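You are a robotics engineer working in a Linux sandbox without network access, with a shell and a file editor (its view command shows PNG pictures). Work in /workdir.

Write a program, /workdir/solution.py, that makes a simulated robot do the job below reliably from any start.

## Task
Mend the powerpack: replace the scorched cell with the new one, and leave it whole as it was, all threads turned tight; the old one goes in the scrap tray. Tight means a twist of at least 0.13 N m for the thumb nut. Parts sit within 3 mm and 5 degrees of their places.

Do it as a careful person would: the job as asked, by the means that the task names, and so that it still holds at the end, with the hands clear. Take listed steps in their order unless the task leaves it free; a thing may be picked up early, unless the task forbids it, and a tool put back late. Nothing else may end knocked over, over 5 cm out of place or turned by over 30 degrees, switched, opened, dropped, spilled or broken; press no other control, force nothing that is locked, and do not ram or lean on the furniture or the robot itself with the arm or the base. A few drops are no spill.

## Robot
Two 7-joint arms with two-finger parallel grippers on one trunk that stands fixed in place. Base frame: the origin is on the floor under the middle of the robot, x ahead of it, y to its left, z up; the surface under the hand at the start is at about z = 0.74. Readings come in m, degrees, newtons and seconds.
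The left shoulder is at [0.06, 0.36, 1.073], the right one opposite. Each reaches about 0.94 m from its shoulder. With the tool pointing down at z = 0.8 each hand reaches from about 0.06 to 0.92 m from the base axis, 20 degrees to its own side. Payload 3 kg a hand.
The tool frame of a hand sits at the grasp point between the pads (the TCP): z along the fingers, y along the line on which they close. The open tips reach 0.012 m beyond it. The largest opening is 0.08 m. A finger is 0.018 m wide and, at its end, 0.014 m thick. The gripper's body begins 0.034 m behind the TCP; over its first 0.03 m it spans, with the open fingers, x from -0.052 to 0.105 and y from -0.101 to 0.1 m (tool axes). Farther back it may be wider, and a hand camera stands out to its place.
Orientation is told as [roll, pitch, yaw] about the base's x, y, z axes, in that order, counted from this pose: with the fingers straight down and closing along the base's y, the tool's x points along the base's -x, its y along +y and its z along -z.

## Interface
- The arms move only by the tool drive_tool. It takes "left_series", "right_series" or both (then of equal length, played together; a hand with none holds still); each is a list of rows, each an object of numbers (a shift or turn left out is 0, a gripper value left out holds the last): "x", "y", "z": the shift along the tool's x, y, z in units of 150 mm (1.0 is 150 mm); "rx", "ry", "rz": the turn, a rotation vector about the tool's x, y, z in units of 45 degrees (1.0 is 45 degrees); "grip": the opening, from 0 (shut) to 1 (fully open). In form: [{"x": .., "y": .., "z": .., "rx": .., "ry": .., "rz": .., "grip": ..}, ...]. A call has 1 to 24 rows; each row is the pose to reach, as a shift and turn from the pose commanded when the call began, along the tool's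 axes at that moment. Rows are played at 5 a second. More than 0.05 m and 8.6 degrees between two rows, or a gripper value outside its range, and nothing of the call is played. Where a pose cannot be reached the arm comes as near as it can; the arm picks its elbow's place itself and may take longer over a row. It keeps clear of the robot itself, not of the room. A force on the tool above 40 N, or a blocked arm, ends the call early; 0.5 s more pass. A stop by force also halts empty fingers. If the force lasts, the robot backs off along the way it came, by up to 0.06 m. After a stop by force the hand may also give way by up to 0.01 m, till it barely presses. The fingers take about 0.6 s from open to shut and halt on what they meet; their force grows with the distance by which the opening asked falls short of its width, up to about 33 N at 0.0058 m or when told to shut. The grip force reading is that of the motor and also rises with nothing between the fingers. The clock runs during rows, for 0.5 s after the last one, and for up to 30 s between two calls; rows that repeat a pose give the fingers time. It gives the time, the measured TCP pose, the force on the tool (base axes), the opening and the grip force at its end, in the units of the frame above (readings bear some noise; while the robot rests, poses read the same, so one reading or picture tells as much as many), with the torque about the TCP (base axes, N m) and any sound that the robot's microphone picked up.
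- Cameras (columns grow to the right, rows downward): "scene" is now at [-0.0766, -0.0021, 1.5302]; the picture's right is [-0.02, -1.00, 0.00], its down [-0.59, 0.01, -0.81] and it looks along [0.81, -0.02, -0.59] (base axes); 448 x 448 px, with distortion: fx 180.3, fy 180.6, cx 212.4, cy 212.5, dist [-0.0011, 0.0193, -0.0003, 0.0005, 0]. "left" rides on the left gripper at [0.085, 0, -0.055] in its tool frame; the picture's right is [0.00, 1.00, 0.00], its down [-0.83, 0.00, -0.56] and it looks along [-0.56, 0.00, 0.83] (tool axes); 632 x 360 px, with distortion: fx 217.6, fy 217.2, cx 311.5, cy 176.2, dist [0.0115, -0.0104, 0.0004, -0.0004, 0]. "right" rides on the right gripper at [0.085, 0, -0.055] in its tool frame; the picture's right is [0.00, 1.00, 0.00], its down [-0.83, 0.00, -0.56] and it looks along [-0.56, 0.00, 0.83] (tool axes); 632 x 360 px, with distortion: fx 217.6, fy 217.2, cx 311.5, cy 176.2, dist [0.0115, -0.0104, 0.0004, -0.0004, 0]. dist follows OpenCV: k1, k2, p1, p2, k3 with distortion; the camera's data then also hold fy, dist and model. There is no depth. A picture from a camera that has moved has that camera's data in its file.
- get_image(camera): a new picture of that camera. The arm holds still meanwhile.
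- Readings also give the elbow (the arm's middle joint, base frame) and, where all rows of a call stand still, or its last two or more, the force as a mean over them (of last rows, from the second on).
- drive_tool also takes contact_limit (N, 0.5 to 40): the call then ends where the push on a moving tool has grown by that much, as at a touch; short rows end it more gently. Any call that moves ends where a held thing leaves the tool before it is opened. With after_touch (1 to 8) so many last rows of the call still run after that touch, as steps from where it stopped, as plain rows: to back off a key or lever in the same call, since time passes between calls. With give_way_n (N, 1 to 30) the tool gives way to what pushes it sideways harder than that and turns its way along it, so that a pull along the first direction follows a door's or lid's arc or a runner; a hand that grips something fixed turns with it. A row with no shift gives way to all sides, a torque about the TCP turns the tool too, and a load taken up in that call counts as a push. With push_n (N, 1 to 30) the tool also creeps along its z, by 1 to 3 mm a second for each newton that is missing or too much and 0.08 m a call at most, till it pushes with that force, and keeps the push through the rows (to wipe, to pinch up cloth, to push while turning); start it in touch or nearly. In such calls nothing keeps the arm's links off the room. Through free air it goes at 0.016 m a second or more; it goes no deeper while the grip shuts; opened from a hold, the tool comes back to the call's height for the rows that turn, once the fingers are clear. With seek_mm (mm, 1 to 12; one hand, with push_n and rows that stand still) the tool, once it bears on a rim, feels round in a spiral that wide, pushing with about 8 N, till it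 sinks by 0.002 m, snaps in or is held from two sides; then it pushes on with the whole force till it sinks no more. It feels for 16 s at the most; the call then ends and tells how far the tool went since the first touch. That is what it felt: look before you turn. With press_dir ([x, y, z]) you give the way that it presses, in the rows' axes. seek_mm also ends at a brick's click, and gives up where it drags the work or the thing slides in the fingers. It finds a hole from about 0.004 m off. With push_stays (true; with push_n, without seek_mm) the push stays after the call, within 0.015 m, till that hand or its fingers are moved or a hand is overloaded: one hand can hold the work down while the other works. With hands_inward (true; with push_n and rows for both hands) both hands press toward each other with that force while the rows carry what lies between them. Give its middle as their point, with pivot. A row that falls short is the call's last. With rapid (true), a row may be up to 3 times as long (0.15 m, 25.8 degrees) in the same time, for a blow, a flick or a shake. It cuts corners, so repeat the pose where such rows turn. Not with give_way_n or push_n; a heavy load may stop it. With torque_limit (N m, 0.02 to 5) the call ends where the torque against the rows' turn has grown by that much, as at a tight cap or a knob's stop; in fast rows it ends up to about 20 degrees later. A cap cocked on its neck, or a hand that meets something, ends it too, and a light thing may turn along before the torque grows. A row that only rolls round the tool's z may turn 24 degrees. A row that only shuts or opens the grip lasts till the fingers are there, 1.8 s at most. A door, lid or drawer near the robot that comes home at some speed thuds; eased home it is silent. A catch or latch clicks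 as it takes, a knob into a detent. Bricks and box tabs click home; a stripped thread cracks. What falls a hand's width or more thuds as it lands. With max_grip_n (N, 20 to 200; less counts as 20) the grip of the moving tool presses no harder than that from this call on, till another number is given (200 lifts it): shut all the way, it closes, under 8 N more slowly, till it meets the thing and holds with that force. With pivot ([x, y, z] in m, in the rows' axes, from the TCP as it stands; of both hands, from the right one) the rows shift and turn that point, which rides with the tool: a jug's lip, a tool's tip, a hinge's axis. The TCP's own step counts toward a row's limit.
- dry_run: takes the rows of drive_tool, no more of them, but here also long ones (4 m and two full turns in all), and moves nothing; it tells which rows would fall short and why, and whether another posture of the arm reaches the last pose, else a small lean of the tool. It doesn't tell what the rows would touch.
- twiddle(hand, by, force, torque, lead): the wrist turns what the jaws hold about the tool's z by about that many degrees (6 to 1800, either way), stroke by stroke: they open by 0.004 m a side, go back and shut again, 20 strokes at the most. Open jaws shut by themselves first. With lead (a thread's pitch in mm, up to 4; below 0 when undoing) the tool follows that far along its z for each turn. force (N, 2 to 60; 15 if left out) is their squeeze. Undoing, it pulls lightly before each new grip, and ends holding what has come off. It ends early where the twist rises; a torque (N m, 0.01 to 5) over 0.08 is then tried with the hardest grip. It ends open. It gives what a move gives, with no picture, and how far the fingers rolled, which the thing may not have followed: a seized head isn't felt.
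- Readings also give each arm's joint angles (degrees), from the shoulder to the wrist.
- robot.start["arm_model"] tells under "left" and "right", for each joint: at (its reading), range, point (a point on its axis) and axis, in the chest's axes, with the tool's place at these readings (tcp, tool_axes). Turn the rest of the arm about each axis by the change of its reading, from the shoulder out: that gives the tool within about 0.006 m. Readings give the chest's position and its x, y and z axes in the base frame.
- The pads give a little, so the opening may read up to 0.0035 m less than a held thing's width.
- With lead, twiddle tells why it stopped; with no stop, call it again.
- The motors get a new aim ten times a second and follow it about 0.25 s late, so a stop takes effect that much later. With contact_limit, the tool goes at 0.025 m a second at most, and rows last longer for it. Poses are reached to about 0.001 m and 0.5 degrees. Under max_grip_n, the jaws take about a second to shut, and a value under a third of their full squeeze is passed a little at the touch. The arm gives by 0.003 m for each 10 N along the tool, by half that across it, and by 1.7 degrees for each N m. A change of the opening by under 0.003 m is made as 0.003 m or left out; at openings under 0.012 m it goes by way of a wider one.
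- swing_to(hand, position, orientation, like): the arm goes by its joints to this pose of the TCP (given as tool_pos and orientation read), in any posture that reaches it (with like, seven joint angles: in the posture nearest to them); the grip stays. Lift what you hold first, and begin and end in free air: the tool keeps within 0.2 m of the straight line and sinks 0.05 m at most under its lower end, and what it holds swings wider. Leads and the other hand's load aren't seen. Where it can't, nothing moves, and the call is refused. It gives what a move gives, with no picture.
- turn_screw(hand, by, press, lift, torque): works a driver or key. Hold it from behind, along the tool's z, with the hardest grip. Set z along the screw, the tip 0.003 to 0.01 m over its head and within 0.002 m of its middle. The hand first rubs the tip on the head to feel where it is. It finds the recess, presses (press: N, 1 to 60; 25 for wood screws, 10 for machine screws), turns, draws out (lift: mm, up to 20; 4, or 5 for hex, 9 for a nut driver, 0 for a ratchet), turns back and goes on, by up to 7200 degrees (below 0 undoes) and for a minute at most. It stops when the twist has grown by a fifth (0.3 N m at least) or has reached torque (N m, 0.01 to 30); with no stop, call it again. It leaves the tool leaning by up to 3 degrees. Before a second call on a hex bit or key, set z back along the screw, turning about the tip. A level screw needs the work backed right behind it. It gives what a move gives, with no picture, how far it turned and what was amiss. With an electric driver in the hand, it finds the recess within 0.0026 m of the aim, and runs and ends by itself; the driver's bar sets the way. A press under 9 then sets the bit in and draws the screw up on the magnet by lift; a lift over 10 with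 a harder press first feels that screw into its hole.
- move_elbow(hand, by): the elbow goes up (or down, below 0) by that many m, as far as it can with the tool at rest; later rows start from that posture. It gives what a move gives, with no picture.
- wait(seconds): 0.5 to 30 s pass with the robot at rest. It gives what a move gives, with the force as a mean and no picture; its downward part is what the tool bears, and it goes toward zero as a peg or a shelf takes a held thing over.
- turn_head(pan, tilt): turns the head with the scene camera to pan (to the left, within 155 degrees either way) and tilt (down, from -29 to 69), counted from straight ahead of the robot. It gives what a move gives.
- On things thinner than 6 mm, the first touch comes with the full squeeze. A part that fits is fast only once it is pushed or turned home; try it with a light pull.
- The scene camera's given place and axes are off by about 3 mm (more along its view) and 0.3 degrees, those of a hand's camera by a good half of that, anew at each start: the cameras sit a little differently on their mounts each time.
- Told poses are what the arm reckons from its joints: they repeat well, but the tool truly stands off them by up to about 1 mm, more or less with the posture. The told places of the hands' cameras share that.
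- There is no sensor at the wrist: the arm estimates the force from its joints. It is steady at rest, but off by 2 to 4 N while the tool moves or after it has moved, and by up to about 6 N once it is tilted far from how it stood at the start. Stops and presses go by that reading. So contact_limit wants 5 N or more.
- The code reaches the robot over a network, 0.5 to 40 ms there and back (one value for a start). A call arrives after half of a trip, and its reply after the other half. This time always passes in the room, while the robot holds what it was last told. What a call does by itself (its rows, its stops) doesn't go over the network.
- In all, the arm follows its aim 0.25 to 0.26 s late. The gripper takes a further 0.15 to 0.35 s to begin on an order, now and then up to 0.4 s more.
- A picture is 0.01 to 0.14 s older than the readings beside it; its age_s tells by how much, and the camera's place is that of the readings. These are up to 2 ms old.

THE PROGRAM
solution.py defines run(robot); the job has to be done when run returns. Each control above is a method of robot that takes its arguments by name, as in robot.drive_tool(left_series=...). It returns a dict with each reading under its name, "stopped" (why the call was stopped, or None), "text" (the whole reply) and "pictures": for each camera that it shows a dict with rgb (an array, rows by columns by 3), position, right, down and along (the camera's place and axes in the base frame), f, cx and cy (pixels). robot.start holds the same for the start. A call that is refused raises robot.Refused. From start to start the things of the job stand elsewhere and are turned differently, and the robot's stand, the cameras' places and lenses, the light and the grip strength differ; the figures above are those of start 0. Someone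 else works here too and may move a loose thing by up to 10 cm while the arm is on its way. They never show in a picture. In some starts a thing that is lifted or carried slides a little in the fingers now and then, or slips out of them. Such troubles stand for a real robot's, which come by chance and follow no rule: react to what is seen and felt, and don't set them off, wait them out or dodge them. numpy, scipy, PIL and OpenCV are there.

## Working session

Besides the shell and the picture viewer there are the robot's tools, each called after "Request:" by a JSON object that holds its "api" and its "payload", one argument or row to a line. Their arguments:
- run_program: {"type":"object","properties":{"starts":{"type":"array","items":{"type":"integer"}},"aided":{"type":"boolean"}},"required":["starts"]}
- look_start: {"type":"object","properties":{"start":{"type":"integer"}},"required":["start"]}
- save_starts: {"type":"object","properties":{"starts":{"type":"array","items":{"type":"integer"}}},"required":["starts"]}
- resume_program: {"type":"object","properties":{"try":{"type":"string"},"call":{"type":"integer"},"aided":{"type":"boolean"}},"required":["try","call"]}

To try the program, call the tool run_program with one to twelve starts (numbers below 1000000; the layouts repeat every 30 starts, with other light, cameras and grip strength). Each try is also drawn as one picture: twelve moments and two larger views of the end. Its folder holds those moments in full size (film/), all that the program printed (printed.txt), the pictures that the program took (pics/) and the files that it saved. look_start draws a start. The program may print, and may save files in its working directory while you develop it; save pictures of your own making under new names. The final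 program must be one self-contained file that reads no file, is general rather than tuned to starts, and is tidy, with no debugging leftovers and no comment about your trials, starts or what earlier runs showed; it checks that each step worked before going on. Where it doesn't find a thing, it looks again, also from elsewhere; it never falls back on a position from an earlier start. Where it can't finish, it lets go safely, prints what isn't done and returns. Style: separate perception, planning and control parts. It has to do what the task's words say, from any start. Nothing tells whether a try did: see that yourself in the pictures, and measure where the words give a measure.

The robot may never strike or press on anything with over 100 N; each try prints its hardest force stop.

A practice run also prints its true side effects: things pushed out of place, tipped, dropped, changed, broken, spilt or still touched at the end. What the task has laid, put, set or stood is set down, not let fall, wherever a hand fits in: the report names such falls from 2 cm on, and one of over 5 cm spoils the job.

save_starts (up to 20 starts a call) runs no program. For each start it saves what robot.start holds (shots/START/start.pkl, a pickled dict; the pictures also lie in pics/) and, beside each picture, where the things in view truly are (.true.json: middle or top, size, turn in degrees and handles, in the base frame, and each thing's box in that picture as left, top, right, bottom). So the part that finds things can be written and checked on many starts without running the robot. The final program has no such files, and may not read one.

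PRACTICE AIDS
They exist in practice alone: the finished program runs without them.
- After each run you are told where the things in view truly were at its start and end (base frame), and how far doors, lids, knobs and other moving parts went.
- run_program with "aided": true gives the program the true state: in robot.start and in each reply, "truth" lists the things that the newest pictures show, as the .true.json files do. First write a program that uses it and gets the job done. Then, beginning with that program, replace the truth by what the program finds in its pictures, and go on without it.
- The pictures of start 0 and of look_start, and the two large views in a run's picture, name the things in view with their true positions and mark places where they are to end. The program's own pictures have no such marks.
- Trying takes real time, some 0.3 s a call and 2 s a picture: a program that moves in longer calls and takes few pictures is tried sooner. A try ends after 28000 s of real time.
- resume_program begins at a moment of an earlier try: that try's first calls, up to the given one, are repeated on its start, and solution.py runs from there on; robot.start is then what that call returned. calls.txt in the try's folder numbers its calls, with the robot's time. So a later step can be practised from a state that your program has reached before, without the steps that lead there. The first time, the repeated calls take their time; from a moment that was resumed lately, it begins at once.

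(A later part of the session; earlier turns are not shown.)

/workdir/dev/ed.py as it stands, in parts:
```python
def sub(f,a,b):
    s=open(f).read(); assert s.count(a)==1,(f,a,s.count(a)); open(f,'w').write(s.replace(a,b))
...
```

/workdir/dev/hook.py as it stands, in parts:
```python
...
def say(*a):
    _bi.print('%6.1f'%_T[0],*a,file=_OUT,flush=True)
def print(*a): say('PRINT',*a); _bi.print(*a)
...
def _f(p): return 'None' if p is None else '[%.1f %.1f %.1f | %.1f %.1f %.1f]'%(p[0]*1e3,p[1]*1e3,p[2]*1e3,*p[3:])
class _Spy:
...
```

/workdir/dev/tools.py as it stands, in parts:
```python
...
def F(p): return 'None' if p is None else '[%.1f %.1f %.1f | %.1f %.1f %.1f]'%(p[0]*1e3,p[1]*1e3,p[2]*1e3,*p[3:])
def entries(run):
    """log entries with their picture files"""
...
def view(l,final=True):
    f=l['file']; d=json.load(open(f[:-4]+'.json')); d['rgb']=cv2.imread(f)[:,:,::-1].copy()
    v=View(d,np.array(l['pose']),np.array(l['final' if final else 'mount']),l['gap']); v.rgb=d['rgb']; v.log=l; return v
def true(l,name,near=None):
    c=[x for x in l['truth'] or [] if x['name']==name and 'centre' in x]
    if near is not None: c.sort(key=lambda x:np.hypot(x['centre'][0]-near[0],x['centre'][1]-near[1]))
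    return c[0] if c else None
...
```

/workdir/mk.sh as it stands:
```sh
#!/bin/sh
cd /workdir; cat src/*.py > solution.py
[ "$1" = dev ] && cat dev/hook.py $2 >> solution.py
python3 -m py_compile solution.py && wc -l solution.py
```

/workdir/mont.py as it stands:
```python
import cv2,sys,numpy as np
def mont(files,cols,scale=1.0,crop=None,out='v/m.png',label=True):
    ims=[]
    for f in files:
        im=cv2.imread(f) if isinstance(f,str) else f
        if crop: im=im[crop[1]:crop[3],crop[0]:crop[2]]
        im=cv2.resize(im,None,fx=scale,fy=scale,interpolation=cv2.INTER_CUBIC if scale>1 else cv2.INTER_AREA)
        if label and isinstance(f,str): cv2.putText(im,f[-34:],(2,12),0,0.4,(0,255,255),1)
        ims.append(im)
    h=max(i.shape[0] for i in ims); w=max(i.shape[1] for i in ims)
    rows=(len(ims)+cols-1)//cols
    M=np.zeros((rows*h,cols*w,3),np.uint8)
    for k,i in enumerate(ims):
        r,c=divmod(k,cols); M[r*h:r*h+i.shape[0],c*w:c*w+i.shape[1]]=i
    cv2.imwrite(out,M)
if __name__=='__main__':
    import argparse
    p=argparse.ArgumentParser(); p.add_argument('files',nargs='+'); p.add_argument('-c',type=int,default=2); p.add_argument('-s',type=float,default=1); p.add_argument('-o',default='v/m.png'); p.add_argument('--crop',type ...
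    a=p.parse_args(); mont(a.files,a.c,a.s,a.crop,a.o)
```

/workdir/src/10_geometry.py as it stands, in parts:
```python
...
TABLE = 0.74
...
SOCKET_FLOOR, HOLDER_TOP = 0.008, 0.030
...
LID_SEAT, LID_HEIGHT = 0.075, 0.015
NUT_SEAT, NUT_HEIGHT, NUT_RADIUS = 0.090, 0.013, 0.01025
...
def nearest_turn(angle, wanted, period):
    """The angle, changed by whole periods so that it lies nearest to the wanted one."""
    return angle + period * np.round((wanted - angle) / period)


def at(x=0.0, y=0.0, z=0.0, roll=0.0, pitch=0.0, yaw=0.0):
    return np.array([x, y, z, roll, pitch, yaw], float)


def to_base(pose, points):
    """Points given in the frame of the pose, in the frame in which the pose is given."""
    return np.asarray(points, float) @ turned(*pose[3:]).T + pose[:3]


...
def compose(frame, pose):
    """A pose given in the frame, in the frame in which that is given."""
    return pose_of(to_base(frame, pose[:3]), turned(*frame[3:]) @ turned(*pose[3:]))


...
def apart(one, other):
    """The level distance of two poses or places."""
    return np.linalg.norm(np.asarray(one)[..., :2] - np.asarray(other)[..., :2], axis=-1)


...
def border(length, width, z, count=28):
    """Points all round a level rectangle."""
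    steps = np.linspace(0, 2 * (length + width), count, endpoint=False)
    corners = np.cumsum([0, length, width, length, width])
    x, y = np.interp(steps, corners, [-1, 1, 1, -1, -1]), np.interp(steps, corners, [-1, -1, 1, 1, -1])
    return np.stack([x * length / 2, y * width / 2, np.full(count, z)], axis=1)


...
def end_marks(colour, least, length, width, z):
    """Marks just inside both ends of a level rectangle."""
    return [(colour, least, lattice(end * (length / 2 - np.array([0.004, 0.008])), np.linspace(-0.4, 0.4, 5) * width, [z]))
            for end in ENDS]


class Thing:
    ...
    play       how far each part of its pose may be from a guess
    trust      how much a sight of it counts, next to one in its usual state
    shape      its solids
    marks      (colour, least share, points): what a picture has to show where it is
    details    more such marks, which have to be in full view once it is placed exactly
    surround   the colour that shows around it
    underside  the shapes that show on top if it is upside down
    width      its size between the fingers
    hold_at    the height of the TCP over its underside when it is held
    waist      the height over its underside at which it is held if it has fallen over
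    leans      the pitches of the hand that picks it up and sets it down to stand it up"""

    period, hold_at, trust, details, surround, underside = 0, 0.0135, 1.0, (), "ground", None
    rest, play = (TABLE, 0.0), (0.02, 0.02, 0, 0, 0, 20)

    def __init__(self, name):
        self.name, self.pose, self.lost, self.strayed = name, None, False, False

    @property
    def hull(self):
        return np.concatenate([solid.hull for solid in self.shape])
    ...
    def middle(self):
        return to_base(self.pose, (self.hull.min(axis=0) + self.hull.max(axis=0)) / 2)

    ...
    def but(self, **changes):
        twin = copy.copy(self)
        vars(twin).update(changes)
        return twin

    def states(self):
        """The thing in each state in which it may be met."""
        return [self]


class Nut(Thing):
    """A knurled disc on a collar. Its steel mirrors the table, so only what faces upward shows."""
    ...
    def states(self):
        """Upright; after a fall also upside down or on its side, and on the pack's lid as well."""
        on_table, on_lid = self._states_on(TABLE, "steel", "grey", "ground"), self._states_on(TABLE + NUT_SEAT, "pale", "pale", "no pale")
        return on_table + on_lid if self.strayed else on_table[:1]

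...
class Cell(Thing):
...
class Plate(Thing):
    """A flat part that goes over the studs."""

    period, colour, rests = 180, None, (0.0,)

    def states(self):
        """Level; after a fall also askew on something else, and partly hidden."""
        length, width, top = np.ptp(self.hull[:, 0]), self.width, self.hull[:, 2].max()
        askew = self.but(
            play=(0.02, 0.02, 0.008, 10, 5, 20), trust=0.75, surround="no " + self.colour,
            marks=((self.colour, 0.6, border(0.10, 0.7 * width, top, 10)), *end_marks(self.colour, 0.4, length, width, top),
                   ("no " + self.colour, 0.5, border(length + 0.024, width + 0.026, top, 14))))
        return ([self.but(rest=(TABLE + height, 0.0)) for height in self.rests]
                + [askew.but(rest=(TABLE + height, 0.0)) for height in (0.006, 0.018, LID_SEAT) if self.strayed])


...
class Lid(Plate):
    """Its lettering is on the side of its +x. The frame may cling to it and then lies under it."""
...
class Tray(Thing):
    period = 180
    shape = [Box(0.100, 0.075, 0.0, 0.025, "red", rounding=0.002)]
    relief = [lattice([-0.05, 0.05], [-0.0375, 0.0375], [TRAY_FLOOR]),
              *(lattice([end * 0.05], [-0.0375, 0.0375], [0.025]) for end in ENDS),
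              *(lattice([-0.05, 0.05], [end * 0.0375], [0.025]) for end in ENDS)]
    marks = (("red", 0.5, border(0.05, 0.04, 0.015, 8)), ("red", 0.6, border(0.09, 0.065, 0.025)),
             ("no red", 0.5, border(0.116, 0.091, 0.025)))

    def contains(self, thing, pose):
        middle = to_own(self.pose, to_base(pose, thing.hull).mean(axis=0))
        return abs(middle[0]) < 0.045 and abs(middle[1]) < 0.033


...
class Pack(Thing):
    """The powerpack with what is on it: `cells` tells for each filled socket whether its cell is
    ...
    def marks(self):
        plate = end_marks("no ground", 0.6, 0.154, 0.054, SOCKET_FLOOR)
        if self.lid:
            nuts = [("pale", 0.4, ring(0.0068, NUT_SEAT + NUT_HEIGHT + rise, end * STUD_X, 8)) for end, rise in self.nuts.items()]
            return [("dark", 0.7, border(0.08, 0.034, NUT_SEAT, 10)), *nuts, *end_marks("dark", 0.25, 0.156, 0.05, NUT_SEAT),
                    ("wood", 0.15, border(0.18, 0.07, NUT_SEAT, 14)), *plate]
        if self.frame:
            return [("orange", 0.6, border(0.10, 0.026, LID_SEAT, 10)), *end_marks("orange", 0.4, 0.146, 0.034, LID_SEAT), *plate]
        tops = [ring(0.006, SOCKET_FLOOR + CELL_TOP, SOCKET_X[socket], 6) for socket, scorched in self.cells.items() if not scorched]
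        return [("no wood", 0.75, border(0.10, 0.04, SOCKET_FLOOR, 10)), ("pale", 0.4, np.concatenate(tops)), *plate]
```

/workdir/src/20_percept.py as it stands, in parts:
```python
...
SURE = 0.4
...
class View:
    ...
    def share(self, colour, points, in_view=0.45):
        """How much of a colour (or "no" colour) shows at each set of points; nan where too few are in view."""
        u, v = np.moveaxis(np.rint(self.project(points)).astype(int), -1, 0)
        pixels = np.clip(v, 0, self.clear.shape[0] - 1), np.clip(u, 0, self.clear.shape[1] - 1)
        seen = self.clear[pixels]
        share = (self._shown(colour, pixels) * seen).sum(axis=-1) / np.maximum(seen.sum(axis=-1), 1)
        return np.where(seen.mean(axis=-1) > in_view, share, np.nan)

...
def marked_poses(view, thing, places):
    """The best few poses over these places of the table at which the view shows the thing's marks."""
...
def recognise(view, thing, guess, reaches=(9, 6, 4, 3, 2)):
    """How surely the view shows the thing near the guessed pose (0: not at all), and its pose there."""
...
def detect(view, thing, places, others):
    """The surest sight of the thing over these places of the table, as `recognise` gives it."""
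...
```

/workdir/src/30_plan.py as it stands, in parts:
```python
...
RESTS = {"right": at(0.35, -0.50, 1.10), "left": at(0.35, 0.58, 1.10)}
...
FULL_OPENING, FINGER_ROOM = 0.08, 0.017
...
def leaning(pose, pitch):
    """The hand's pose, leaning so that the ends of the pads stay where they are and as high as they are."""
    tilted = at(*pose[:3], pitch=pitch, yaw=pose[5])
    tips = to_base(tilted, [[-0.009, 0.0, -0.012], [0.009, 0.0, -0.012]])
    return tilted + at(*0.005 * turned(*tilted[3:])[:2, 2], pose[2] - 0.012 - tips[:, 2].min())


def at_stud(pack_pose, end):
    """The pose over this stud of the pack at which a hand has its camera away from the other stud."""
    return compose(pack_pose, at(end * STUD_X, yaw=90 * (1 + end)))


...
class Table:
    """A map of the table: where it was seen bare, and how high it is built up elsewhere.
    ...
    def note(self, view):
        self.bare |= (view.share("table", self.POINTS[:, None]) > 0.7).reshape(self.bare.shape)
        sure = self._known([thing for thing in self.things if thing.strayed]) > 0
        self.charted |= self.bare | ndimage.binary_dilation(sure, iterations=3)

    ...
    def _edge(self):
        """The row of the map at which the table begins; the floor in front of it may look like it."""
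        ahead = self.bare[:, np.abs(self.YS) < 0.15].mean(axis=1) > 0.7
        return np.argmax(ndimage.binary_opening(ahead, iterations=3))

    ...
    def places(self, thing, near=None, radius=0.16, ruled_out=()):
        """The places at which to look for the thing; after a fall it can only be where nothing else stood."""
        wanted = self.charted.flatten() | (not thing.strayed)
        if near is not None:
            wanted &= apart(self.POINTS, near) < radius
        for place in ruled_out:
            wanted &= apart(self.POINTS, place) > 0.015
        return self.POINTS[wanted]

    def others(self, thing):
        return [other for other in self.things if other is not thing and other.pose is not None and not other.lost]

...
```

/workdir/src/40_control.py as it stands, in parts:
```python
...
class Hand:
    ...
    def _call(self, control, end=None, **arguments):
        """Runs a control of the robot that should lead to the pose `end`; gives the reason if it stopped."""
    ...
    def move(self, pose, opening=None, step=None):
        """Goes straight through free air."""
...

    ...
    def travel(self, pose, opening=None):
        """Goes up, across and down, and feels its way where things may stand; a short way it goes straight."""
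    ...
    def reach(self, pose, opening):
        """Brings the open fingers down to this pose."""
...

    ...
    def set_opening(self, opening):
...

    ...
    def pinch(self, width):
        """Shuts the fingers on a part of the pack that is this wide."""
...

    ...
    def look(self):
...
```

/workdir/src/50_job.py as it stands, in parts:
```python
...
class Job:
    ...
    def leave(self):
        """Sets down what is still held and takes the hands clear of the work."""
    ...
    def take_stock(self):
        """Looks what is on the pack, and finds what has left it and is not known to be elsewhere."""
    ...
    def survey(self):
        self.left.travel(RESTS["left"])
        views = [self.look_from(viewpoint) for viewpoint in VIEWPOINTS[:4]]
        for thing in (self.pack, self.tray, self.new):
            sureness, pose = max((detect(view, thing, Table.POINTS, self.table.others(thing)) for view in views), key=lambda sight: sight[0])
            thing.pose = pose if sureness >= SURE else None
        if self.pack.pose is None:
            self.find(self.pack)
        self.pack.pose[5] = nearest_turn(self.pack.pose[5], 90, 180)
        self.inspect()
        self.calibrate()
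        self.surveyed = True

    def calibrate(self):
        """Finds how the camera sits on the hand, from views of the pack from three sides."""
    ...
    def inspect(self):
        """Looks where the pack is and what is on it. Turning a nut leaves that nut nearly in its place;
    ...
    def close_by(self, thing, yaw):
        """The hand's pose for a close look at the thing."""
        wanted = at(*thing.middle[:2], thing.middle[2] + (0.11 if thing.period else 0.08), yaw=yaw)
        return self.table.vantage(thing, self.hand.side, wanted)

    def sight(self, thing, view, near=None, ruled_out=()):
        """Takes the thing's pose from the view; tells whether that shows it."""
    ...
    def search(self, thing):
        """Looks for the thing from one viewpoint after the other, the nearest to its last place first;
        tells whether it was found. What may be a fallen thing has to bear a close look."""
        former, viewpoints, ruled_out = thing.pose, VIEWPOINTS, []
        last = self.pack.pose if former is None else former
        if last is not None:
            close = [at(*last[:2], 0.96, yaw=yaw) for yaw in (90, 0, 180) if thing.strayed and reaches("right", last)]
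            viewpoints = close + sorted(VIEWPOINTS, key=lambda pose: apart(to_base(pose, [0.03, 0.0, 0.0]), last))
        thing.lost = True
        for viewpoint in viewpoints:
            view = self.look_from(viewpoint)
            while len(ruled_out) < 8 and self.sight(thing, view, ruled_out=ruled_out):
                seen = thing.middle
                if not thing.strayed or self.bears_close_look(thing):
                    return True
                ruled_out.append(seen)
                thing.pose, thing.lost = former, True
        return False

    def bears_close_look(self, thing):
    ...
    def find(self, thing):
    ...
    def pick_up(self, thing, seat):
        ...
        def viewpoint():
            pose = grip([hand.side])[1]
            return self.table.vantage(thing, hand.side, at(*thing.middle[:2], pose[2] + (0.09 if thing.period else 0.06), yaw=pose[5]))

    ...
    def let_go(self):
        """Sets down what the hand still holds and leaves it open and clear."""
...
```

View /workdir/v/b.png

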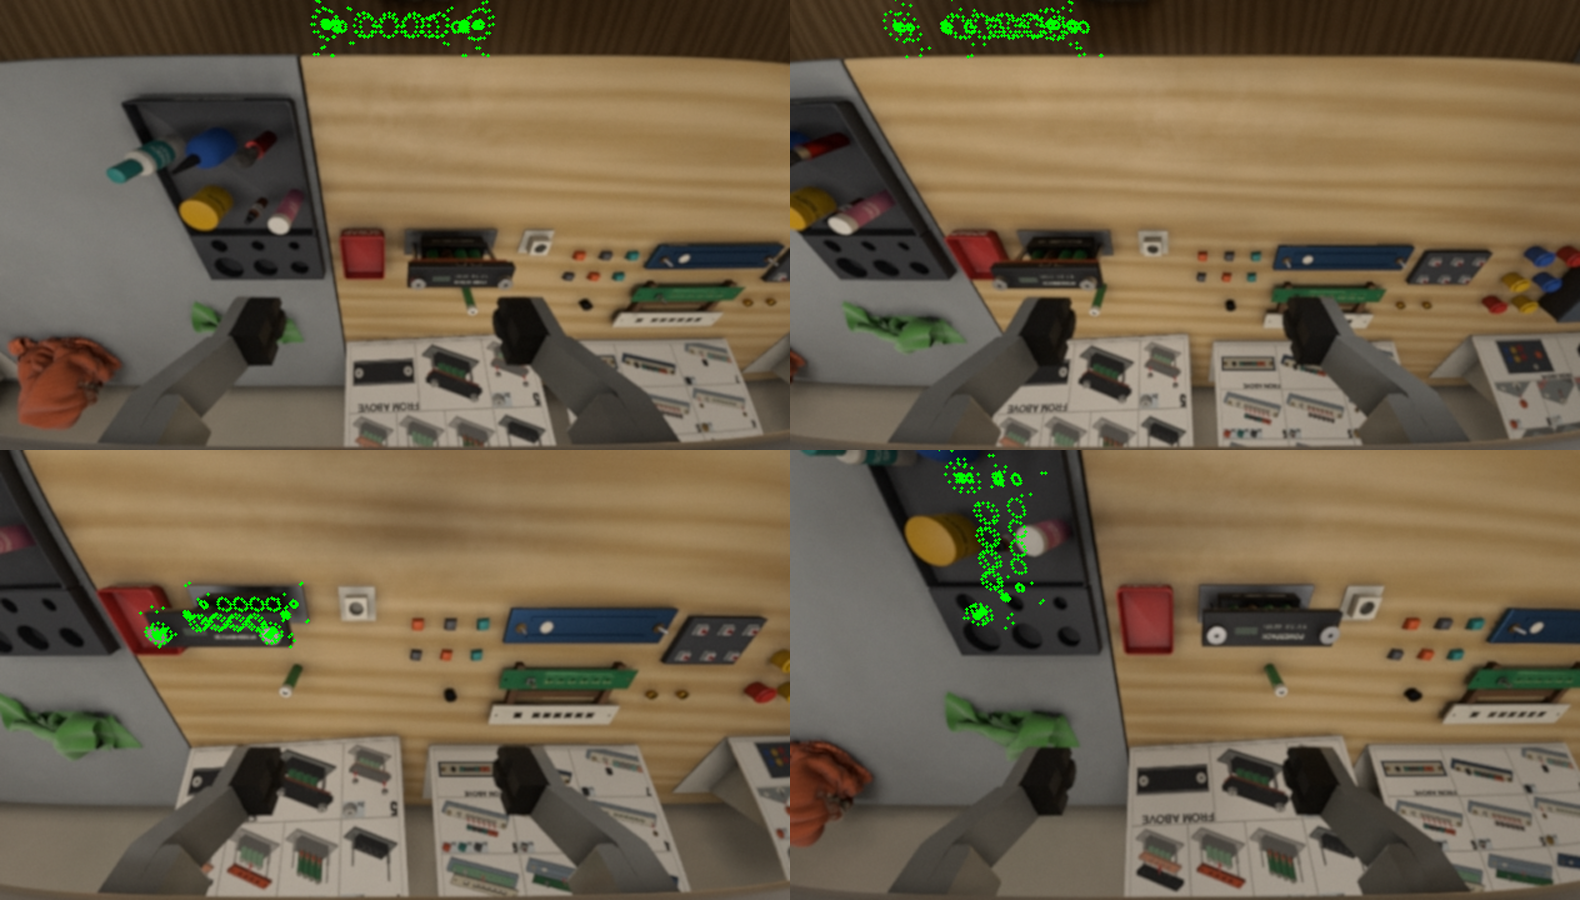

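```bash
cd /workdir/dev; nproc; cat > t12.py <<'EOF'
from tools import *
from multiprocessing import Pool
runs={}
for r in sorted(glob.glob('/workdir/runs/0[2-9]*_start*')):
    if os.path.exists(r+'/log.json'):
        L=json.load(open(r+'/log.json'))
        if len(L)>4 and all('survey' in l['by'] for l in L[:4]) and abs(L[0]['pose'][0]-0.4)<0.005 and abs(L[3]['pose'][0]-0.56)<0.005: runs[int(r.split('start')[1])]=r
def one(k):
    E=entries(runs[k])[:4]; out='%3d %s '%(k,runs[k][14:17])
    things=[Pack('powerpack base'),Tray('scrap tray'),Cell('new cell')]; T=Table(things)
    V=[view(l,False) for l in E]
    for v in V: T.note(v)
    out+='edge %.3f '%T.XS[T._edge()]
    for t in things:
        tr=next((true(l,n) for l in E for n in (t.name,{'powerpack base':'contact lid'}.get(t.name)) if true(l,n)),None)
        res=[detect(v,t,T.places(t),T.others(t)) for v in V]
        s,p=max(res,key=lambda r:r[0]); t.pose=p if s>=SURE else None
        ref=tr['centre'] if tr else p
        out+=' | '+' '.join(('%.2f'%s if s>0 else ' -  ')+('!' if s>0 and apart(p,ref)>0.012 else ' ') for s,p in res)+('' if tr else '?')
    return out
with Pool(8) as P:
    for o in P.imap(one,sorted(runs)): print(o,flush=True)
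EOF
time OMP_NUM_THREADS=1 python3 t12.py
```

```text
2
  0 043 edge 0.336  | 0.68! 0.61  0.55  0.74  | 0.91  0.93  0.98  0.85  | 0.77  0.83  0.87  0.15!
  1 037 edge 0.288  | 0.63  0.64  0.54  0.68  | 0.89  0.42   -    1.00  | 0.82  0.89  0.08! 0.10!
  2 043 edge 0.336  | 0.59  0.04! 0.48  0.69  | 0.91  0.50   -    0.78  | 0.51  0.23! 0.91  0.92 
  3 035 edge 0.288  | 0.15! 0.55  0.86   -    | 0.94  0.79  0.44  0.99  | 0.89  0.86  0.14! 0.87 
  4 050 edge 0.336  | 0.48! 0.50! 0.62  0.69  | 0.88  0.65  0.52  0.77  | 0.97  0.98  0.14! 0.81 
  5 044 edge 0.288  |  -     -     -     -    | 0.88  0.67  0.76  0.90  | 0.77! 0.81! 0.46! 0.10!
  6 037 edge 0.288  | 0.66  0.58  0.85  0.92  | 0.78  0.48   -    1.00  | 0.84  0.90  0.37! 0.11!
  7 050 edge 0.336  | 0.56! 0.47! 0.55   -    | 0.90  0.50  0.53  0.80  | 0.56! 0.60! 0.91  0.90 
  8 039 edge 0.288  | 0.64  0.64  0.71  0.71  | 0.84  0.53  0.51  0.83  | 0.12! 0.89  0.91  0.76 
  9 029 edge 0.288  | 0.66  0.62  0.88  0.92  |  -     -    0.91  0.96  | 0.11! 0.63  0.90  0.88 
 10 037 edge 0.288  | 0.54  0.55  0.86  0.92  | 0.83   -     -    1.00  | 0.88  0.88  0.16! 0.10!
 11 034 edge 0.292  |  -    0.64  0.59   -    | 0.94  0.50  0.59  0.80  | 0.76  0.84  0.96  0.09!
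 12 050 edge 0.288  | 0.63  0.64  0.54  0.69  |  -     -    0.71  0.81  | 0.89  0.94  0.84  0.90 
 13 029 edge 0.288  | 0.58  0.72   -    0.93  | 0.92  0.43   -    0.99  | 0.91  0.99  0.98  0.87 
 14 035 edge 0.288  | 0.63  0.50  0.68  0.61  | 0.88  0.80  0.86  0.98  | 0.63  0.21! 0.87  0.87 
 15 035 edge 0.288  | 0.51   -    0.50  0.67  | 0.63   -    0.20! 0.67  | 0.68  0.56  0.80  0.12!
 16 035 edge 0.288  | 0.61  0.71  0.79  0.90  | 0.90  0.74  0.33  0.89  | 0.84  0.88  0.15! 0.11!
 17 035 edge 0.288  | 0.70  0.59  0.29! 0.71  | 0.85  0.94  0.73  0.98  | 0.76  0.91  0.94  0.95 
 18 035 edge 0.288  | 0.16! 0.71  0.42! 0.75  | 0.79  0.58  0.57  0.98  | 0.53  0.56  0.91  0.91 
 19 035 edge 0.288  | 0.31! 0.59  0.74  0.43! | 0.76  0.71  0.67  0.98  | 0.49! 0.59  0.94  0.87 
 20 035 edge 0.292  | 0.73  0.61  0.62  0.77  | 0.93  0.48   -    0.96  | 0.50  0.50! 0.98  0.92 
 21 050 edge 0.288  |  -    0.56  0.90  0.85  | 0.78  0.52  0.58  1.00  | 0.64  0.48  0.95  0.89 
 22 035 edge 0.288  | 0.53  0.58  0.56  0.70  | 0.89  0.71  0.65  1.00  | 0.67  0.72  0.85  0.90 
 23 043 edge 0.288  | 0.31! 0.66  0.71  0.43! | 0.96   -    0.66  0.80  | 0.95  0.96  0.14! 0.93 
 24 037 edge 0.288  |  -     -     -    0.92  | 0.78   -     -    1.00  | 0.68  0.86  0.11! 0.79 
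 25 047 edge 0.336  | 0.42! 0.38! 0.62  0.66  | 0.91  0.88  0.97  1.00  | 0.94  0.90  0.16! 0.87 
 26 037 edge 0.288  | 0.66  0.52  0.77  0.95  | 0.86   -     -    0.99  | 0.90  0.92  0.08! 0.80 
 27 037 edge 0.288  |  -    0.58   -    0.22! | 0.90  0.55  0.57  0.80  | 0.88  0.87  0.07! 0.94 
 31 047 edge 0.288  | 0.60  0.62  0.55  0.70  | 0.91  0.40   -    0.94  | 0.81  0.81  0.11! 0.88 
 33 048 edge 0.288  |  -    0.54  0.89  0.08! | 0.91  0.80  0.48  0.99  | 0.89  0.86  0.14! 0.86 
 34 047 edge 0.336  | 0.38! 0.54! 0.54  0.57  | 0.86  0.59  0.46  0.77  | 0.87  0.94  0.17! 0.81 
 36 047 edge 0.288  | 0.74  0.58  0.87  0.91  | 0.94  0.57   -    0.99  | 0.94  0.93  0.40! 0.33!
 38 047 edge 0.288  | 0.58   -    0.67   -    | 0.77   -    0.53  0.84  | 0.09! 0.86  0.87  0.65 
 39 048 edge 0.288  | 0.58  0.56  0.87  0.87  | 0.54  0.44  0.84  0.95  | 0.46  0.58  0.85  0.77 
 40 047 edge 0.288  | 0.59  0.69  0.89  0.92  | 0.78  0.47   -    1.00  | 0.98  0.88  0.16! 0.10!
 41 047 edge 0.292  | 0.75  0.26  0.68   -    | 0.96  0.52  0.58  0.97  | 0.78  0.86  0.93  0.12!
 43 047 edge 0.288  | 0.54  0.63  0.43! 0.91  | 0.91  0.25!  -    1.00  | 0.85  0.91  0.94  0.86 
 44 047 edge 0.288  | 0.66  0.66  0.74  0.74  | 0.89  0.85  0.95  1.00  | 0.67  0.22! 0.93  0.94 
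 45 047 edge 0.288  | 0.73  0.55  0.62  0.74  | 0.84   -    0.05! 0.84  | 0.73  0.62  0.94  0.38!
 46 048 edge 0.288  | 0.65  0.67  0.82  0.86  | 0.81  0.70  0.42  0.86  | 0.98  0.94  0.14! 0.10!
Still running in the background as job /tmp/bash_jobs.1000/2f448a16c865 (pid 11814).
```

```bash
cd /workdir/dev; sleep 100; cat /tmp/bash_jobs.1000/2f448a16c865/stdout | tail -14; cat > t13.py <<'EOF'
from tools import *
ims=[]
for a in sys.argv[1:]:
    run,k=a.split(':'); E=entries(run)[:4]; l=E[int(k)]; v=view(l,False); p=Pack('p')
    tr=next(true(l,n) for l in E for n in ('powerpack base','contact lid') if true(l,n))
    pose=at(*tr['centre'][:2],TABLE,yaw=tr['yaw']+180)
    for st in (p,p.but(nuts={})):
        print(a,[(c,le,round(float(v.share(c,to_base(pose,pts))),2)) for c,le,pts in st.marks])
        print('   rec',recognise(v,st,pose,(6,4,3,2))[0],[F(g) for g in marked_poses(v,st,Table.POINTS[:,:2])])
    im=v.rgb[:,:,::-1].copy(); ims.append(im)
mont(ims,2,1.25,out='/workdir/v/a.png')
EOF
python3 t13.py 044_start5:0 044_start5:3 050_start7:3 037_start27:3
```

```text
 41 047 edge 0.292  | 0.75  0.26  0.68   -    | 0.96  0.52  0.58  0.97  | 0.78  0.86  0.93  0.12!
 43 047 edge 0.288  | 0.54  0.63  0.43! 0.91  | 0.91  0.25!  -    1.00  | 0.85  0.91  0.94  0.86 
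 44 047 edge 0.288  | 0.66  0.66  0.74  0.74  | 0.89  0.85  0.95  1.00  | 0.67  0.22! 0.93  0.94 
 45 047 edge 0.288  | 0.73  0.55  0.62  0.74  | 0.84   -    0.05! 0.84  | 0.73  0.62  0.94  0.38!
 46 048 edge 0.288  | 0.65  0.67  0.82  0.86  | 0.81  0.70  0.42  0.86  | 0.98  0.94  0.14! 0.10!
 47 048 edge 0.288  | 0.67  0.61  0.73  0.75  | 0.98  0.97  0.97  1.00  | 0.74  0.87  0.95  0.85 
 48 048 edge 0.288  |  -    0.53  0.89  0.82  | 0.82  0.56  0.58  0.99  | 0.61  0.53  0.93  0.92 
 49 048 edge 0.288  | 0.68  0.61  0.71  0.41! | 0.77  0.68  0.68  0.98  | 0.49! 0.61  0.94  0.89 
 50 048 edge 0.288  | 0.71  0.58  0.72  0.83  | 0.94  0.51   -    1.00  | 0.52  0.52! 0.94  0.92 
 51 048 edge 0.288  | 0.31! 0.57  0.95  0.82  | 0.80  0.49  0.52  0.99  | 0.57  0.49  0.94  0.98 
 52 048 edge 0.288  | 0.50  0.50  0.62  0.69  | 0.88  0.63  0.70  0.96  | 0.65  0.69  0.86  0.11!
 54 048 edge 0.288  | 0.65  0.64  0.83  0.93  | 0.81   -     -    0.99  | 0.77  0.94  0.09! 0.79 
 56 048 edge 0.288  | 0.60  0.52  0.70  0.88  | 0.93   -     -    0.97  | 0.99  0.88  0.12! 0.84 
 57 048 edge 0.288  |  -    0.60   -     -    | 0.85  0.53  0.56  0.81  | 0.90  0.87  0.06! 0.90 
044_start5:0 [('dark', 0.7, 0.3), ('pale', 0.4, 0.53), ('pale', 0.4, 0.0), ('dark', 0.25, 0.23), ('dark', 0.25, 0.0), ('wood', 0.15, 0.56), ('no ground', 0.6, 0.95), ('no ground', 0.6, 0.97)]
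   rec 0.0 ['[388.0 -172.0 740.0 | 0.0 0.0 172.5]']
044_start5:0 [('dark', 0.7, 0.3), ('dark', 0.25, 0.23), ('dark', 0.25, 0.0), ('wood', 0.15, 0.56), ('no ground', 0.6, 0.95), ('no ground', 0.6, 0.97)]
   rec 0.0 ['[416.0 -228.0 740.0 | 0.0 0.0 90.0]', '[532.0 -228.0 740.0 | 0.0 0.0 90.0]', '[512.0 -228.0 740.0 | 0.0 0.0 90.0]', '[492.0 -176.0 740.0 | 0.0 0.0 0.0]']
044_start5:3 [('dark', 0.7, 0.43), ('pale', 0.4, 0.03), ('pale', 0.4, 0.0), ('dark', 0.25, 0.4), ('dark', 0.25, 0.0), ('wood', 0.15, 0.77), ('no ground', 0.6, 0.8), ('no ground', 0.6, 0.99)]
   rec 0.0 []
044_start5:3 [('dark', 0.7, 0.43), ('dark', 0.25, 0.4), ('dark', 0.25, 0.0), ('wood', 0.15, 0.77), ('no ground', 0.6, 0.8), ('no ground', 0.6, 0.99)]
   rec 0.0 ['[524.0 -228.0 740.0 | 0.0 0.0 90.0]', '[524.0 -176.0 740.0 | 0.0 0.0 0.0]', '[536.0 -228.0 740.0 | 0.0 0.0 90.0]', '[568.0 -228.0 740.0 | 0.0 0.0 90.0]']
050_start7:3 [('dark', 0.7, 1.0), ('pale', 0.4, 1.0), ('pale', 0.4, 1.0), ('dark', 0.25, 0.86), ('dark', 0.25, 0.4), ('wood', 0.15, 0.71), ('no ground', 0.6, 1.0), ('no ground', 0.6, 1.0)]
   rec 0.7529135672279439 ['[612.0 4.0 740.0 | 0.0 0.0 90.0]', '[576.0 -216.0 740.0 | 0.0 0.0 7.5]']
050_start7:3 [('dark', 0.7, 1.0), ('dark', 0.25, 0.86), ('dark', 0.25, 0.4), ('wood', 0.15, 0.71), ('no ground', 0.6, 1.0), ('no ground', 0.6, 1.0)]
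   rec 0.6549055102163421 ['[536.0 -296.0 740.0 | 0.0 0.0 165.0]', '[520.0 -288.0 740.0 | 0.0 0.0 142.5]', '[528.0 -284.0 740.0 | 0.0 0.0 30.0]', '[548.0 -260.0 740.0 | 0.0 0.0 37.5]']
037_start27:3 [('dark', 0.7, 1.0), ('pale', 0.4, 1.0), ('pale', 0.4, 1.0), ('dark', 0.25, 0.8), ('dark', 0.25, 0.4), ('wood', 0.15, 0.57), ('no ground', 0.6, 1.0), ('no ground', 0.6, 1.0)]
   rec 0.7465901580804861 ['[560.0 52.0 740.0 | 0.0 0.0 90.0]', '[956.0 308.0 740.0 | 0.0 0.0 37.5]', '[940.0 296.0 740.0 | 0.0 0.0 37.5]', '[532.0 -180.0 740.0 | 0.0 0.0 7.5]']
037_start27:3 [('dark', 0.7, 1.0), ('dark', 0.25, 0.8), ('dark', 0.25, 0.4), ('wood', 0.15, 0.57), ('no ground', 0.6, 1.0), ('no ground', 0.6, 1.0)]
   rec 0.6706591933033071 ['[520.0 -228.0 740.0 | 0.0 0.0 90.0]', '[524.0 -176.0 740.0 | 0.0 0.0 0.0]', '[532.0 -228.0 740.0 | 0.0 0.0 90.0]', '[544.0 -228.0 740.0 | 0.0 0.0 90.0]']
```

View /workdir/v/a.png

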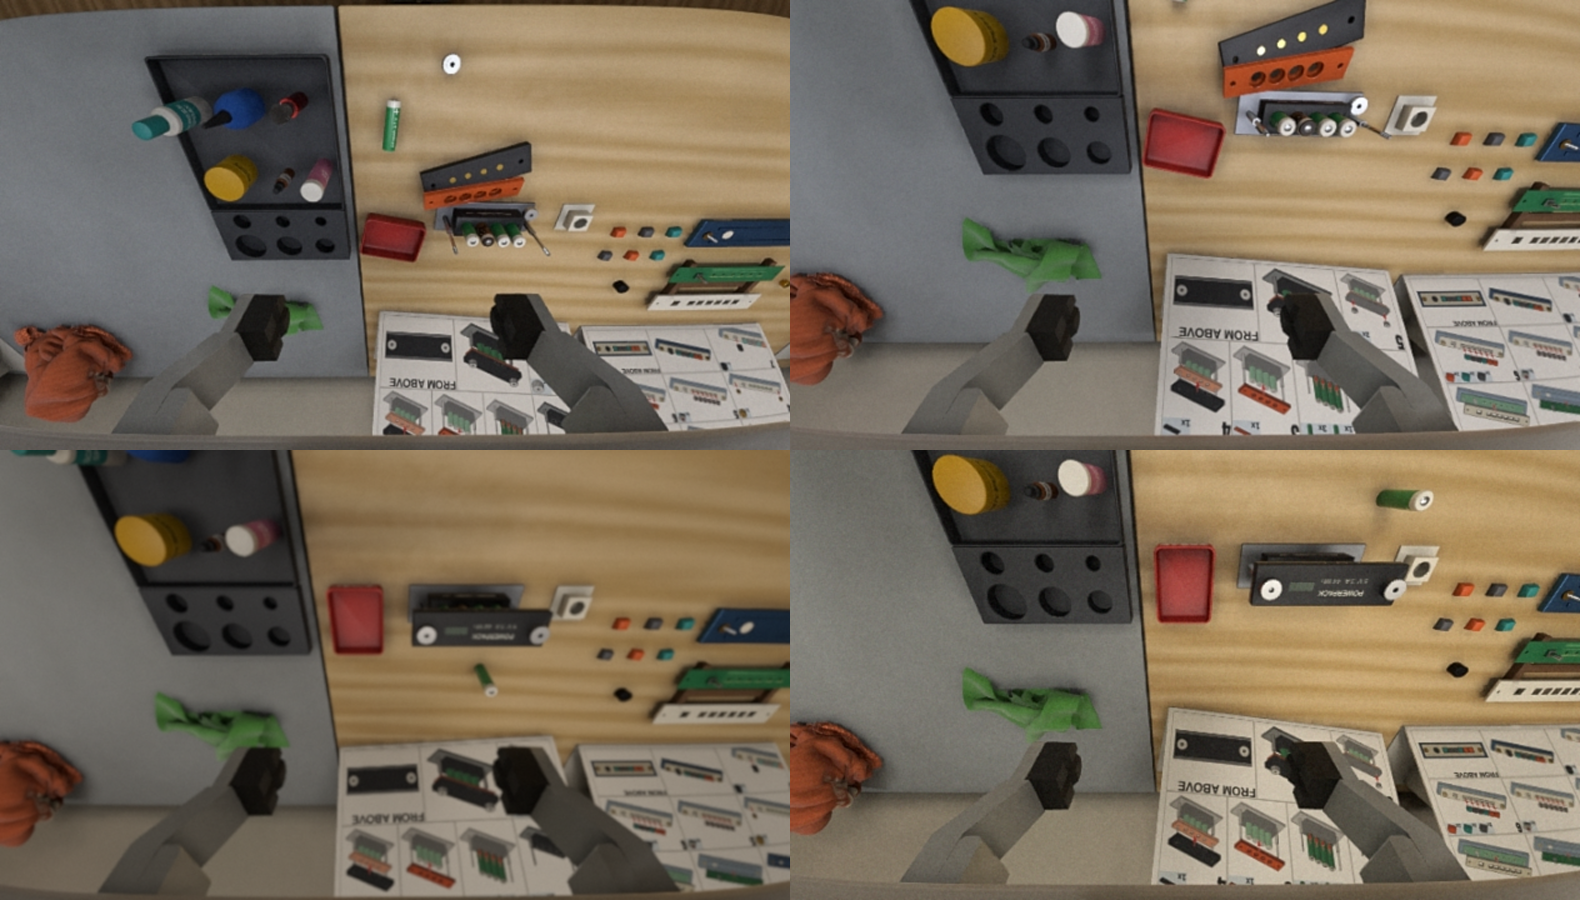

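```bash
cd /workdir/dev; cat ed.py; cp -r ../src ../old/src10; cat > e1.py <<'EOF'
from ed import *
sub(G,'''    def states(self):
        """With the lid on top, with the frame on top, and open."""
        return [self.but(lid=lid, frame=frame, nuts={}) for lid, frame in ((True, self.frame), (False, True), (False, False))]
''','''    def states(self):
        """With the lid on top, with the frame on top, and open; and with the nuts that were last seen on it."""
        bare = [self.but(lid=lid, frame=frame, nuts={}) for lid, frame in ((True, self.frame), (False, True), (False, False))]
        return bare + ([self.but()] if self.nuts else [])
''')
sub(G,'''        plate = end_marks("no ground", 0.6, 0.154, 0.054, SOCKET_FLOOR)
''','''        plate = [*end_marks("no ground", 0.6, 0.154, 0.054, SOCKET_FLOOR), ("ground", 0.1, border(0.18, 0.08, 0.0))]
''')
sub(G,'''    hold_at    the height''','''    look_at    the height of the TCP over its middle for a close look
    hold_at    the height''')
sub(G,'''    period, hold_at, trust, details, surround, underside = 0, 0.0135, 1.0, (), "ground", None''','''    period, look_at, hold_at, trust, details, surround, underside = 0, 0.08, 0.0135, 1.0, (), "ground", None''')
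sub(G,'''    period, colour, rests = 180, None, (0.0,)''','''    period, look_at, colour, rests = 180, 0.11, None, (0.0,)''')
sub(G,'''    period = 180

    def __init__''','''    period, look_at = 180, 0.14

    def __init__''')
sub(J,'''thing.middle[2] + (0.11 if thing.period else 0.08)''','''thing.middle[2] + thing.look_at''')
sub(J,'''pose[2] + (0.09 if thing.period else 0.06)''','''pose[2] + thing.look_at - 0.02''')
sub(L,'''        wanted = self.charted.flatten() | (not thing.strayed)
''','''        wanted = (self.charted.ravel() | (not thing.strayed)) & (self.POINTS[:, 0] >= self.XS[self._edge()])
''')
sub(J,'''        for thing in (self.pack, self.tray, self.new):
            sureness, pose = max((detect(view, thing, Table.POINTS, self.table.others(thing)) for view in views), key=lambda sight: sight[0])
            thing.pose = pose if sureness >= SURE else None
        if self.pack.pose is None:
            self.find(self.pack)
        self.pack.pose[5] = nearest_turn(self.pack.pose[5], 90, 180)
        self.inspect()
        self.calibrate()
        self.surveyed = True
''','''        self.best_sight(self.pack, views)
        if self.pack.pose is None:
            self.find(self.pack)
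        self.inspect()
        self.calibrate()
        for thing in (self.tray, self.new):
            self.best_sight(thing, views)
        self.surveyed = True

    def best_sight(self, thing, views):
        sights = (detect(view, thing, self.table.places(thing), self.table.others(thing)) for view in views)
        sureness, pose = max(sights, key=lambda sight: sight[0])
        thing.pose = pose if sureness >= SURE else None
''')
sub(J,'''        tells whether it was found. What may be a fallen thing has to bear a close look."""''','''        tells whether it was found. What may be the pack or a fallen thing has to bear a close look."""''')
sub(J,'''if not thing.strayed or self.bears_close_look(thing):''','''if not (thing.strayed or thing is self.pack) or self.bears_close_look(thing):''')
EOF
python3 e1.py; grep -n "nearest_turn(self.pack\|nearest_turn(pose\[5\], thing.pose" ../src/*.py
```

```text
def sub(f,a,b):
    s=open(f).read(); assert s.count(a)==1,(f,a,s.count(a)); open(f,'w').write(s.replace(a,b))
def between(f,a,b,new):
    s=open(f).read(); i=s.index(a); j=s.index(b,i); open(f,'w').write(s[:i]+new+s[j:])
G,P,L,C,J=('/workdir/src/'+n+'.py' for n in ('10_geometry','20_percept','30_plan','40_control','50_job'))
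../src/50_job.py:333:            pose[5] = nearest_turn(pose[5], thing.pose[5], thing.period)
```

```bash
cd /workdir/dev; cat > e2.py <<'EOF'
from ed import *
sub(J,'''        self.inspect()
        self.calibrate()
        for thing''','''        self.inspect()
        self.pack.pose[5] = nearest_turn(self.pack.pose[5], 90, 180)
        self.calibrate()
        for thing''')
EOF
python3 e2.py; sed -i 's/with Pool(8)/with Pool(2)/; s/P.imap(one,sorted(runs))/P.imap(one,[k for k in sorted(runs) if len(sys.argv)<2 or str(k) in sys.argv[1:]])/' t12.py; time OMP_NUM_THREADS=1 python3 t12.py 0 2 3 4 5 7 11 15 18 19 20 23 24 25 27 33 34 38 41 43 57
```

```text
  0 043 edge 0.336  | 0.74  0.61  0.63  0.81  | 0.91  0.93  0.98  0.85  | 0.77  0.83  0.87  0.15!
  2 043 edge 0.336  | 0.63  0.59  0.61  0.77  | 0.91  0.50   -    0.78  | 0.51  0.23! 0.91  0.92 
  3 035 edge 0.288  | 0.73  0.64  0.93  0.84  | 0.94  0.79  0.44  0.99  | 0.89  0.86  0.14! 0.87 
  4 050 edge 0.336  | 0.77  0.55  0.70  0.76  | 0.88  0.65  0.52  0.77  | 0.97  0.98  0.14! 0.81 
  5 044 edge 0.288  | 0.20! 0.37! 0.52! 0.14! | 0.88  0.66  0.76  0.90  | 0.77! 0.81! 0.46! 0.10!
  7 050 edge 0.336  | 0.52  0.48  0.66  0.75  | 0.90  0.50   -    0.80  | 0.56! 0.60! 0.91  0.90 
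 11 034 edge 0.292  | 0.66  0.71  0.69  0.83  | 0.94  0.50  0.59  0.80  | 0.76  0.84  0.96  0.09!
 15 035 edge 0.288  | 0.62  0.47  0.60  0.77  | 0.63   -    0.20! 0.67  | 0.68  0.56  0.80  0.12!
 18 035 edge 0.288  | 0.73  0.79  0.42! 0.82  | 0.79  0.58  0.57  0.98  | 0.53  0.56  0.91  0.91 
 19 035 edge 0.288  | 0.72  0.67  0.81  0.77  | 0.76  0.71  0.67  0.98  | 0.49! 0.59  0.94  0.87 
 20 035 edge 0.292  | 0.77  0.65  0.72  0.83  | 0.93  0.48   -    0.96  | 0.50  0.50! 0.98  0.92 
 23 043 edge 0.288  | 0.70  0.74  0.80  0.73  | 0.96   -    0.66  0.80  | 0.95  0.96  0.14! 0.93 
 24 037 edge 0.288  | 0.57   -    0.22! 0.96  | 0.78   -     -    1.00  | 0.68  0.86  0.11! 0.79 
 25 047 edge 0.336  | 0.66  0.59  0.71  0.75  | 0.91  0.88  0.97  1.00  | 0.94  0.90  0.16! 0.87 
 27 037 edge 0.288  | 0.73  0.58  0.78  0.75  | 0.90  0.55  0.57  0.80  | 0.88  0.87  0.07! 0.94 
 33 048 edge 0.288  | 0.60  0.63  0.94  0.90  | 0.91  0.80  0.48  0.99  | 0.89  0.86  0.14! 0.86 
 34 047 edge 0.336  | 0.70  0.61  0.62  0.71  | 0.86  0.59  0.46  0.77  | 0.87  0.94  0.17! 0.81 
 38 047 edge 0.288  | 0.60  0.61  0.78  0.69  | 0.77   -    0.53  0.84  | 0.09! 0.86  0.87  0.65 
 41 047 edge 0.292  | 0.75  0.73  0.76  0.78  | 0.96  0.52  0.58  0.97  | 0.78  0.86  0.93  0.12!
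 43 047 edge 0.288  | 0.64  0.70  0.91  0.95  | 0.91  0.25!  -    1.00  | 0.85  0.91  0.94  0.86 
 57 048 edge 0.288  | 0.63  0.66  0.74  0.70  | 0.85  0.53  0.56  0.81  | 0.90  0.87  0.06! 0.90 
real	4m43.054s
user	8m20.189s
sys	0m46.966s
```

```bash
cd /workdir/dev; cat > t14.py <<'EOF'
from tools import *
ims=[]
for run in sys.argv[1:]:
    E=entries(run)[:4]
    things=[Pack('powerpack base'),Tray('scrap tray'),Cell('new cell')]; T=Table(things)
    V=[view(l,False) for l in E]
    for v in V: T.note(v)
    for t in things:
        res=[detect(v,t,T.places(t),T.others(t)) for v in V]
        s,p=max(res,key=lambda r:r[0]); t.pose=p if s>=SURE else None
        if t is not things[1]:
            print(run,t.name,[true(l,t.name)['centre'] for l in E if true(l,t.name)][:1])
            for s,p in res: print('   %.2f'%s,F(p))
EOF
python3 t14.py 044_start5 050_start7 035_start19 035_start20
```

```text
044_start5 powerpack base [[0.56, 0.054, 0.79]]
   0.20 [875.5 417.6 740.0 | 0.0 0.0 90.4]
   0.37 [702.0 511.7 740.0 | 0.0 0.0 89.9]
   0.52 [560.9 53.6 740.0 | 0.0 0.0 88.6]
   0.14 [878.6 456.3 740.0 | 0.0 0.0 90.4]
044_start5 new cell [[0.412, -0.096, 0.749]]
   0.77 [447.8 -100.6 748.8 | 0.0 -90.0 -6.4]
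   0.81 [447.6 -102.3 748.8 | 0.0 -90.0 352.7]
   0.46 [437.5 -94.6 748.8 | 0.0 -90.0 81.8]
   0.10 [693.3 450.3 748.8 | 0.0 -90.0 177.9]
050_start7 powerpack base [[0.613, 0.005, 0.79]]
   0.52 [614.1 5.7 740.0 | 0.0 0.0 89.9]
   0.48 [617.6 2.2 740.0 | 0.0 0.0 88.8]
   0.66 [615.1 4.6 740.0 | 0.0 0.0 90.1]
   0.75 [614.3 4.9 740.0 | 0.0 0.0 90.0]
050_start7 new cell [[0.723, 0.049, 0.773]]
   0.56 [737.2 55.3 748.8 | 0.0 -90.0 197.3]
   0.60 [738.8 42.3 748.8 | 0.0 -90.0 161.1]
   0.91 [727.9 47.3 740.0 | 0.0 0.0 0.0]
   0.90 [726.6 50.0 740.0 | 0.0 0.0 0.0]
035_start19 powerpack base [[0.563, 0.105, 0.79]]
   0.72 [561.3 104.6 740.0 | 0.0 0.0 89.5]
   0.67 [560.5 104.8 740.0 | 0.0 0.0 90.0]
   0.81 [561.5 105.6 740.0 | 0.0 0.0 90.0]
   0.77 [562.3 104.2 740.0 | 0.0 0.0 89.6]
035_start19 new cell [[0.662, 0.259, 0.773]]
   0.49 [674.9 272.8 740.0 | 0.0 0.0 0.0]
   0.59 [664.4 259.2 740.0 | 0.0 0.0 0.0]
   0.94 [661.3 258.9 740.0 | 0.0 0.0 0.0]
   0.87 [661.5 258.2 740.0 | 0.0 0.0 0.0]
035_start20 powerpack base [[0.563, -0.045, 0.79]]
   0.77 [565.8 -45.5 740.0 | 0.0 0.0 90.1]
   0.65 [567.2 -45.9 740.0 | 0.0 0.0 90.2]
   0.72 [567.0 -44.8 740.0 | 0.0 0.0 90.4]
   0.83 [566.3 -45.6 740.0 | 0.0 0.0 89.8]
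035_start20 new cell [[0.661, -0.089, 0.773]]
   0.50 [665.2 -89.6 748.8 | 0.0 -90.0 182.4]
   0.50 [672.8 -95.5 740.0 | 0.0 0.0 0.0]
   0.98 [665.6 -89.7 740.0 | 0.0 0.0 0.0]
   0.92 [665.2 -89.3 740.0 | 0.0 0.0 0.0]
```

```bash
cd /workdir; cat > dev/x_torque2.py <<'EOF'

def run(robot):
    spy=_Spy(robot); job=Job(spy)
    job.take_stock()
    say('close look', job.bears_close_look(job.pack), _f(job.pack.pose)); job.take_stock()
    def yaw(h):
        h.look(); c=[x for x in spy.truth if x['name']=='thumb nut']
        return min(c,key=lambda x:apart(x['centre'],h.pose))['yaw'] if c else None
    for end in (-1,1):
        self=job
        turner, holder = (self.right, self.left)[::-end]
        grips = {turner: (compose(at_stud(self.pack.pose, end), at(z=NUT_SEAT + Nut.hold_at, yaw=10)), Nut.width + 0.01),
                 holder: (leaning(compose(at_stud(self.pack.pose, -end), at(-0.005, z=LID_SEAT + Lid.hold_at)), -25), Lid.width + FINGER_ROOM)}
        for hand in (self.right, self.left): hand.reach(*grips[hand])
        holder.pinch(Lid.width)
        say('grip',spy.wait(seconds=0.5)[holder.side+'_grip_force'])
        start=turner.aim.copy(); out=[]
        for tq in [0.19]*7+[0.26]*4+[0.4]*3:
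            turner.move(start)
            st=turner._call(spy.twiddle,hand=turner.side,by=20,force=60,torque=tq,lead=0.8); ro=turner.rolled
            y=yaw(turner)
            out.append('%s:%s%d>%s'%(tq,'S' if st else '',ro,None if y is None else int((-90-y)%360)))
        say('SEQ',end,' '.join(out))
        for hand in (turner, holder): hand.set_opening(grips[hand][1])
        self.left.travel(RESTS["left"])
        job.let_go(); job.take_stock()
    job.leave()
EOF
./mk.sh dev dev/x_torque2.py
```

```text
1898 solution.py
```

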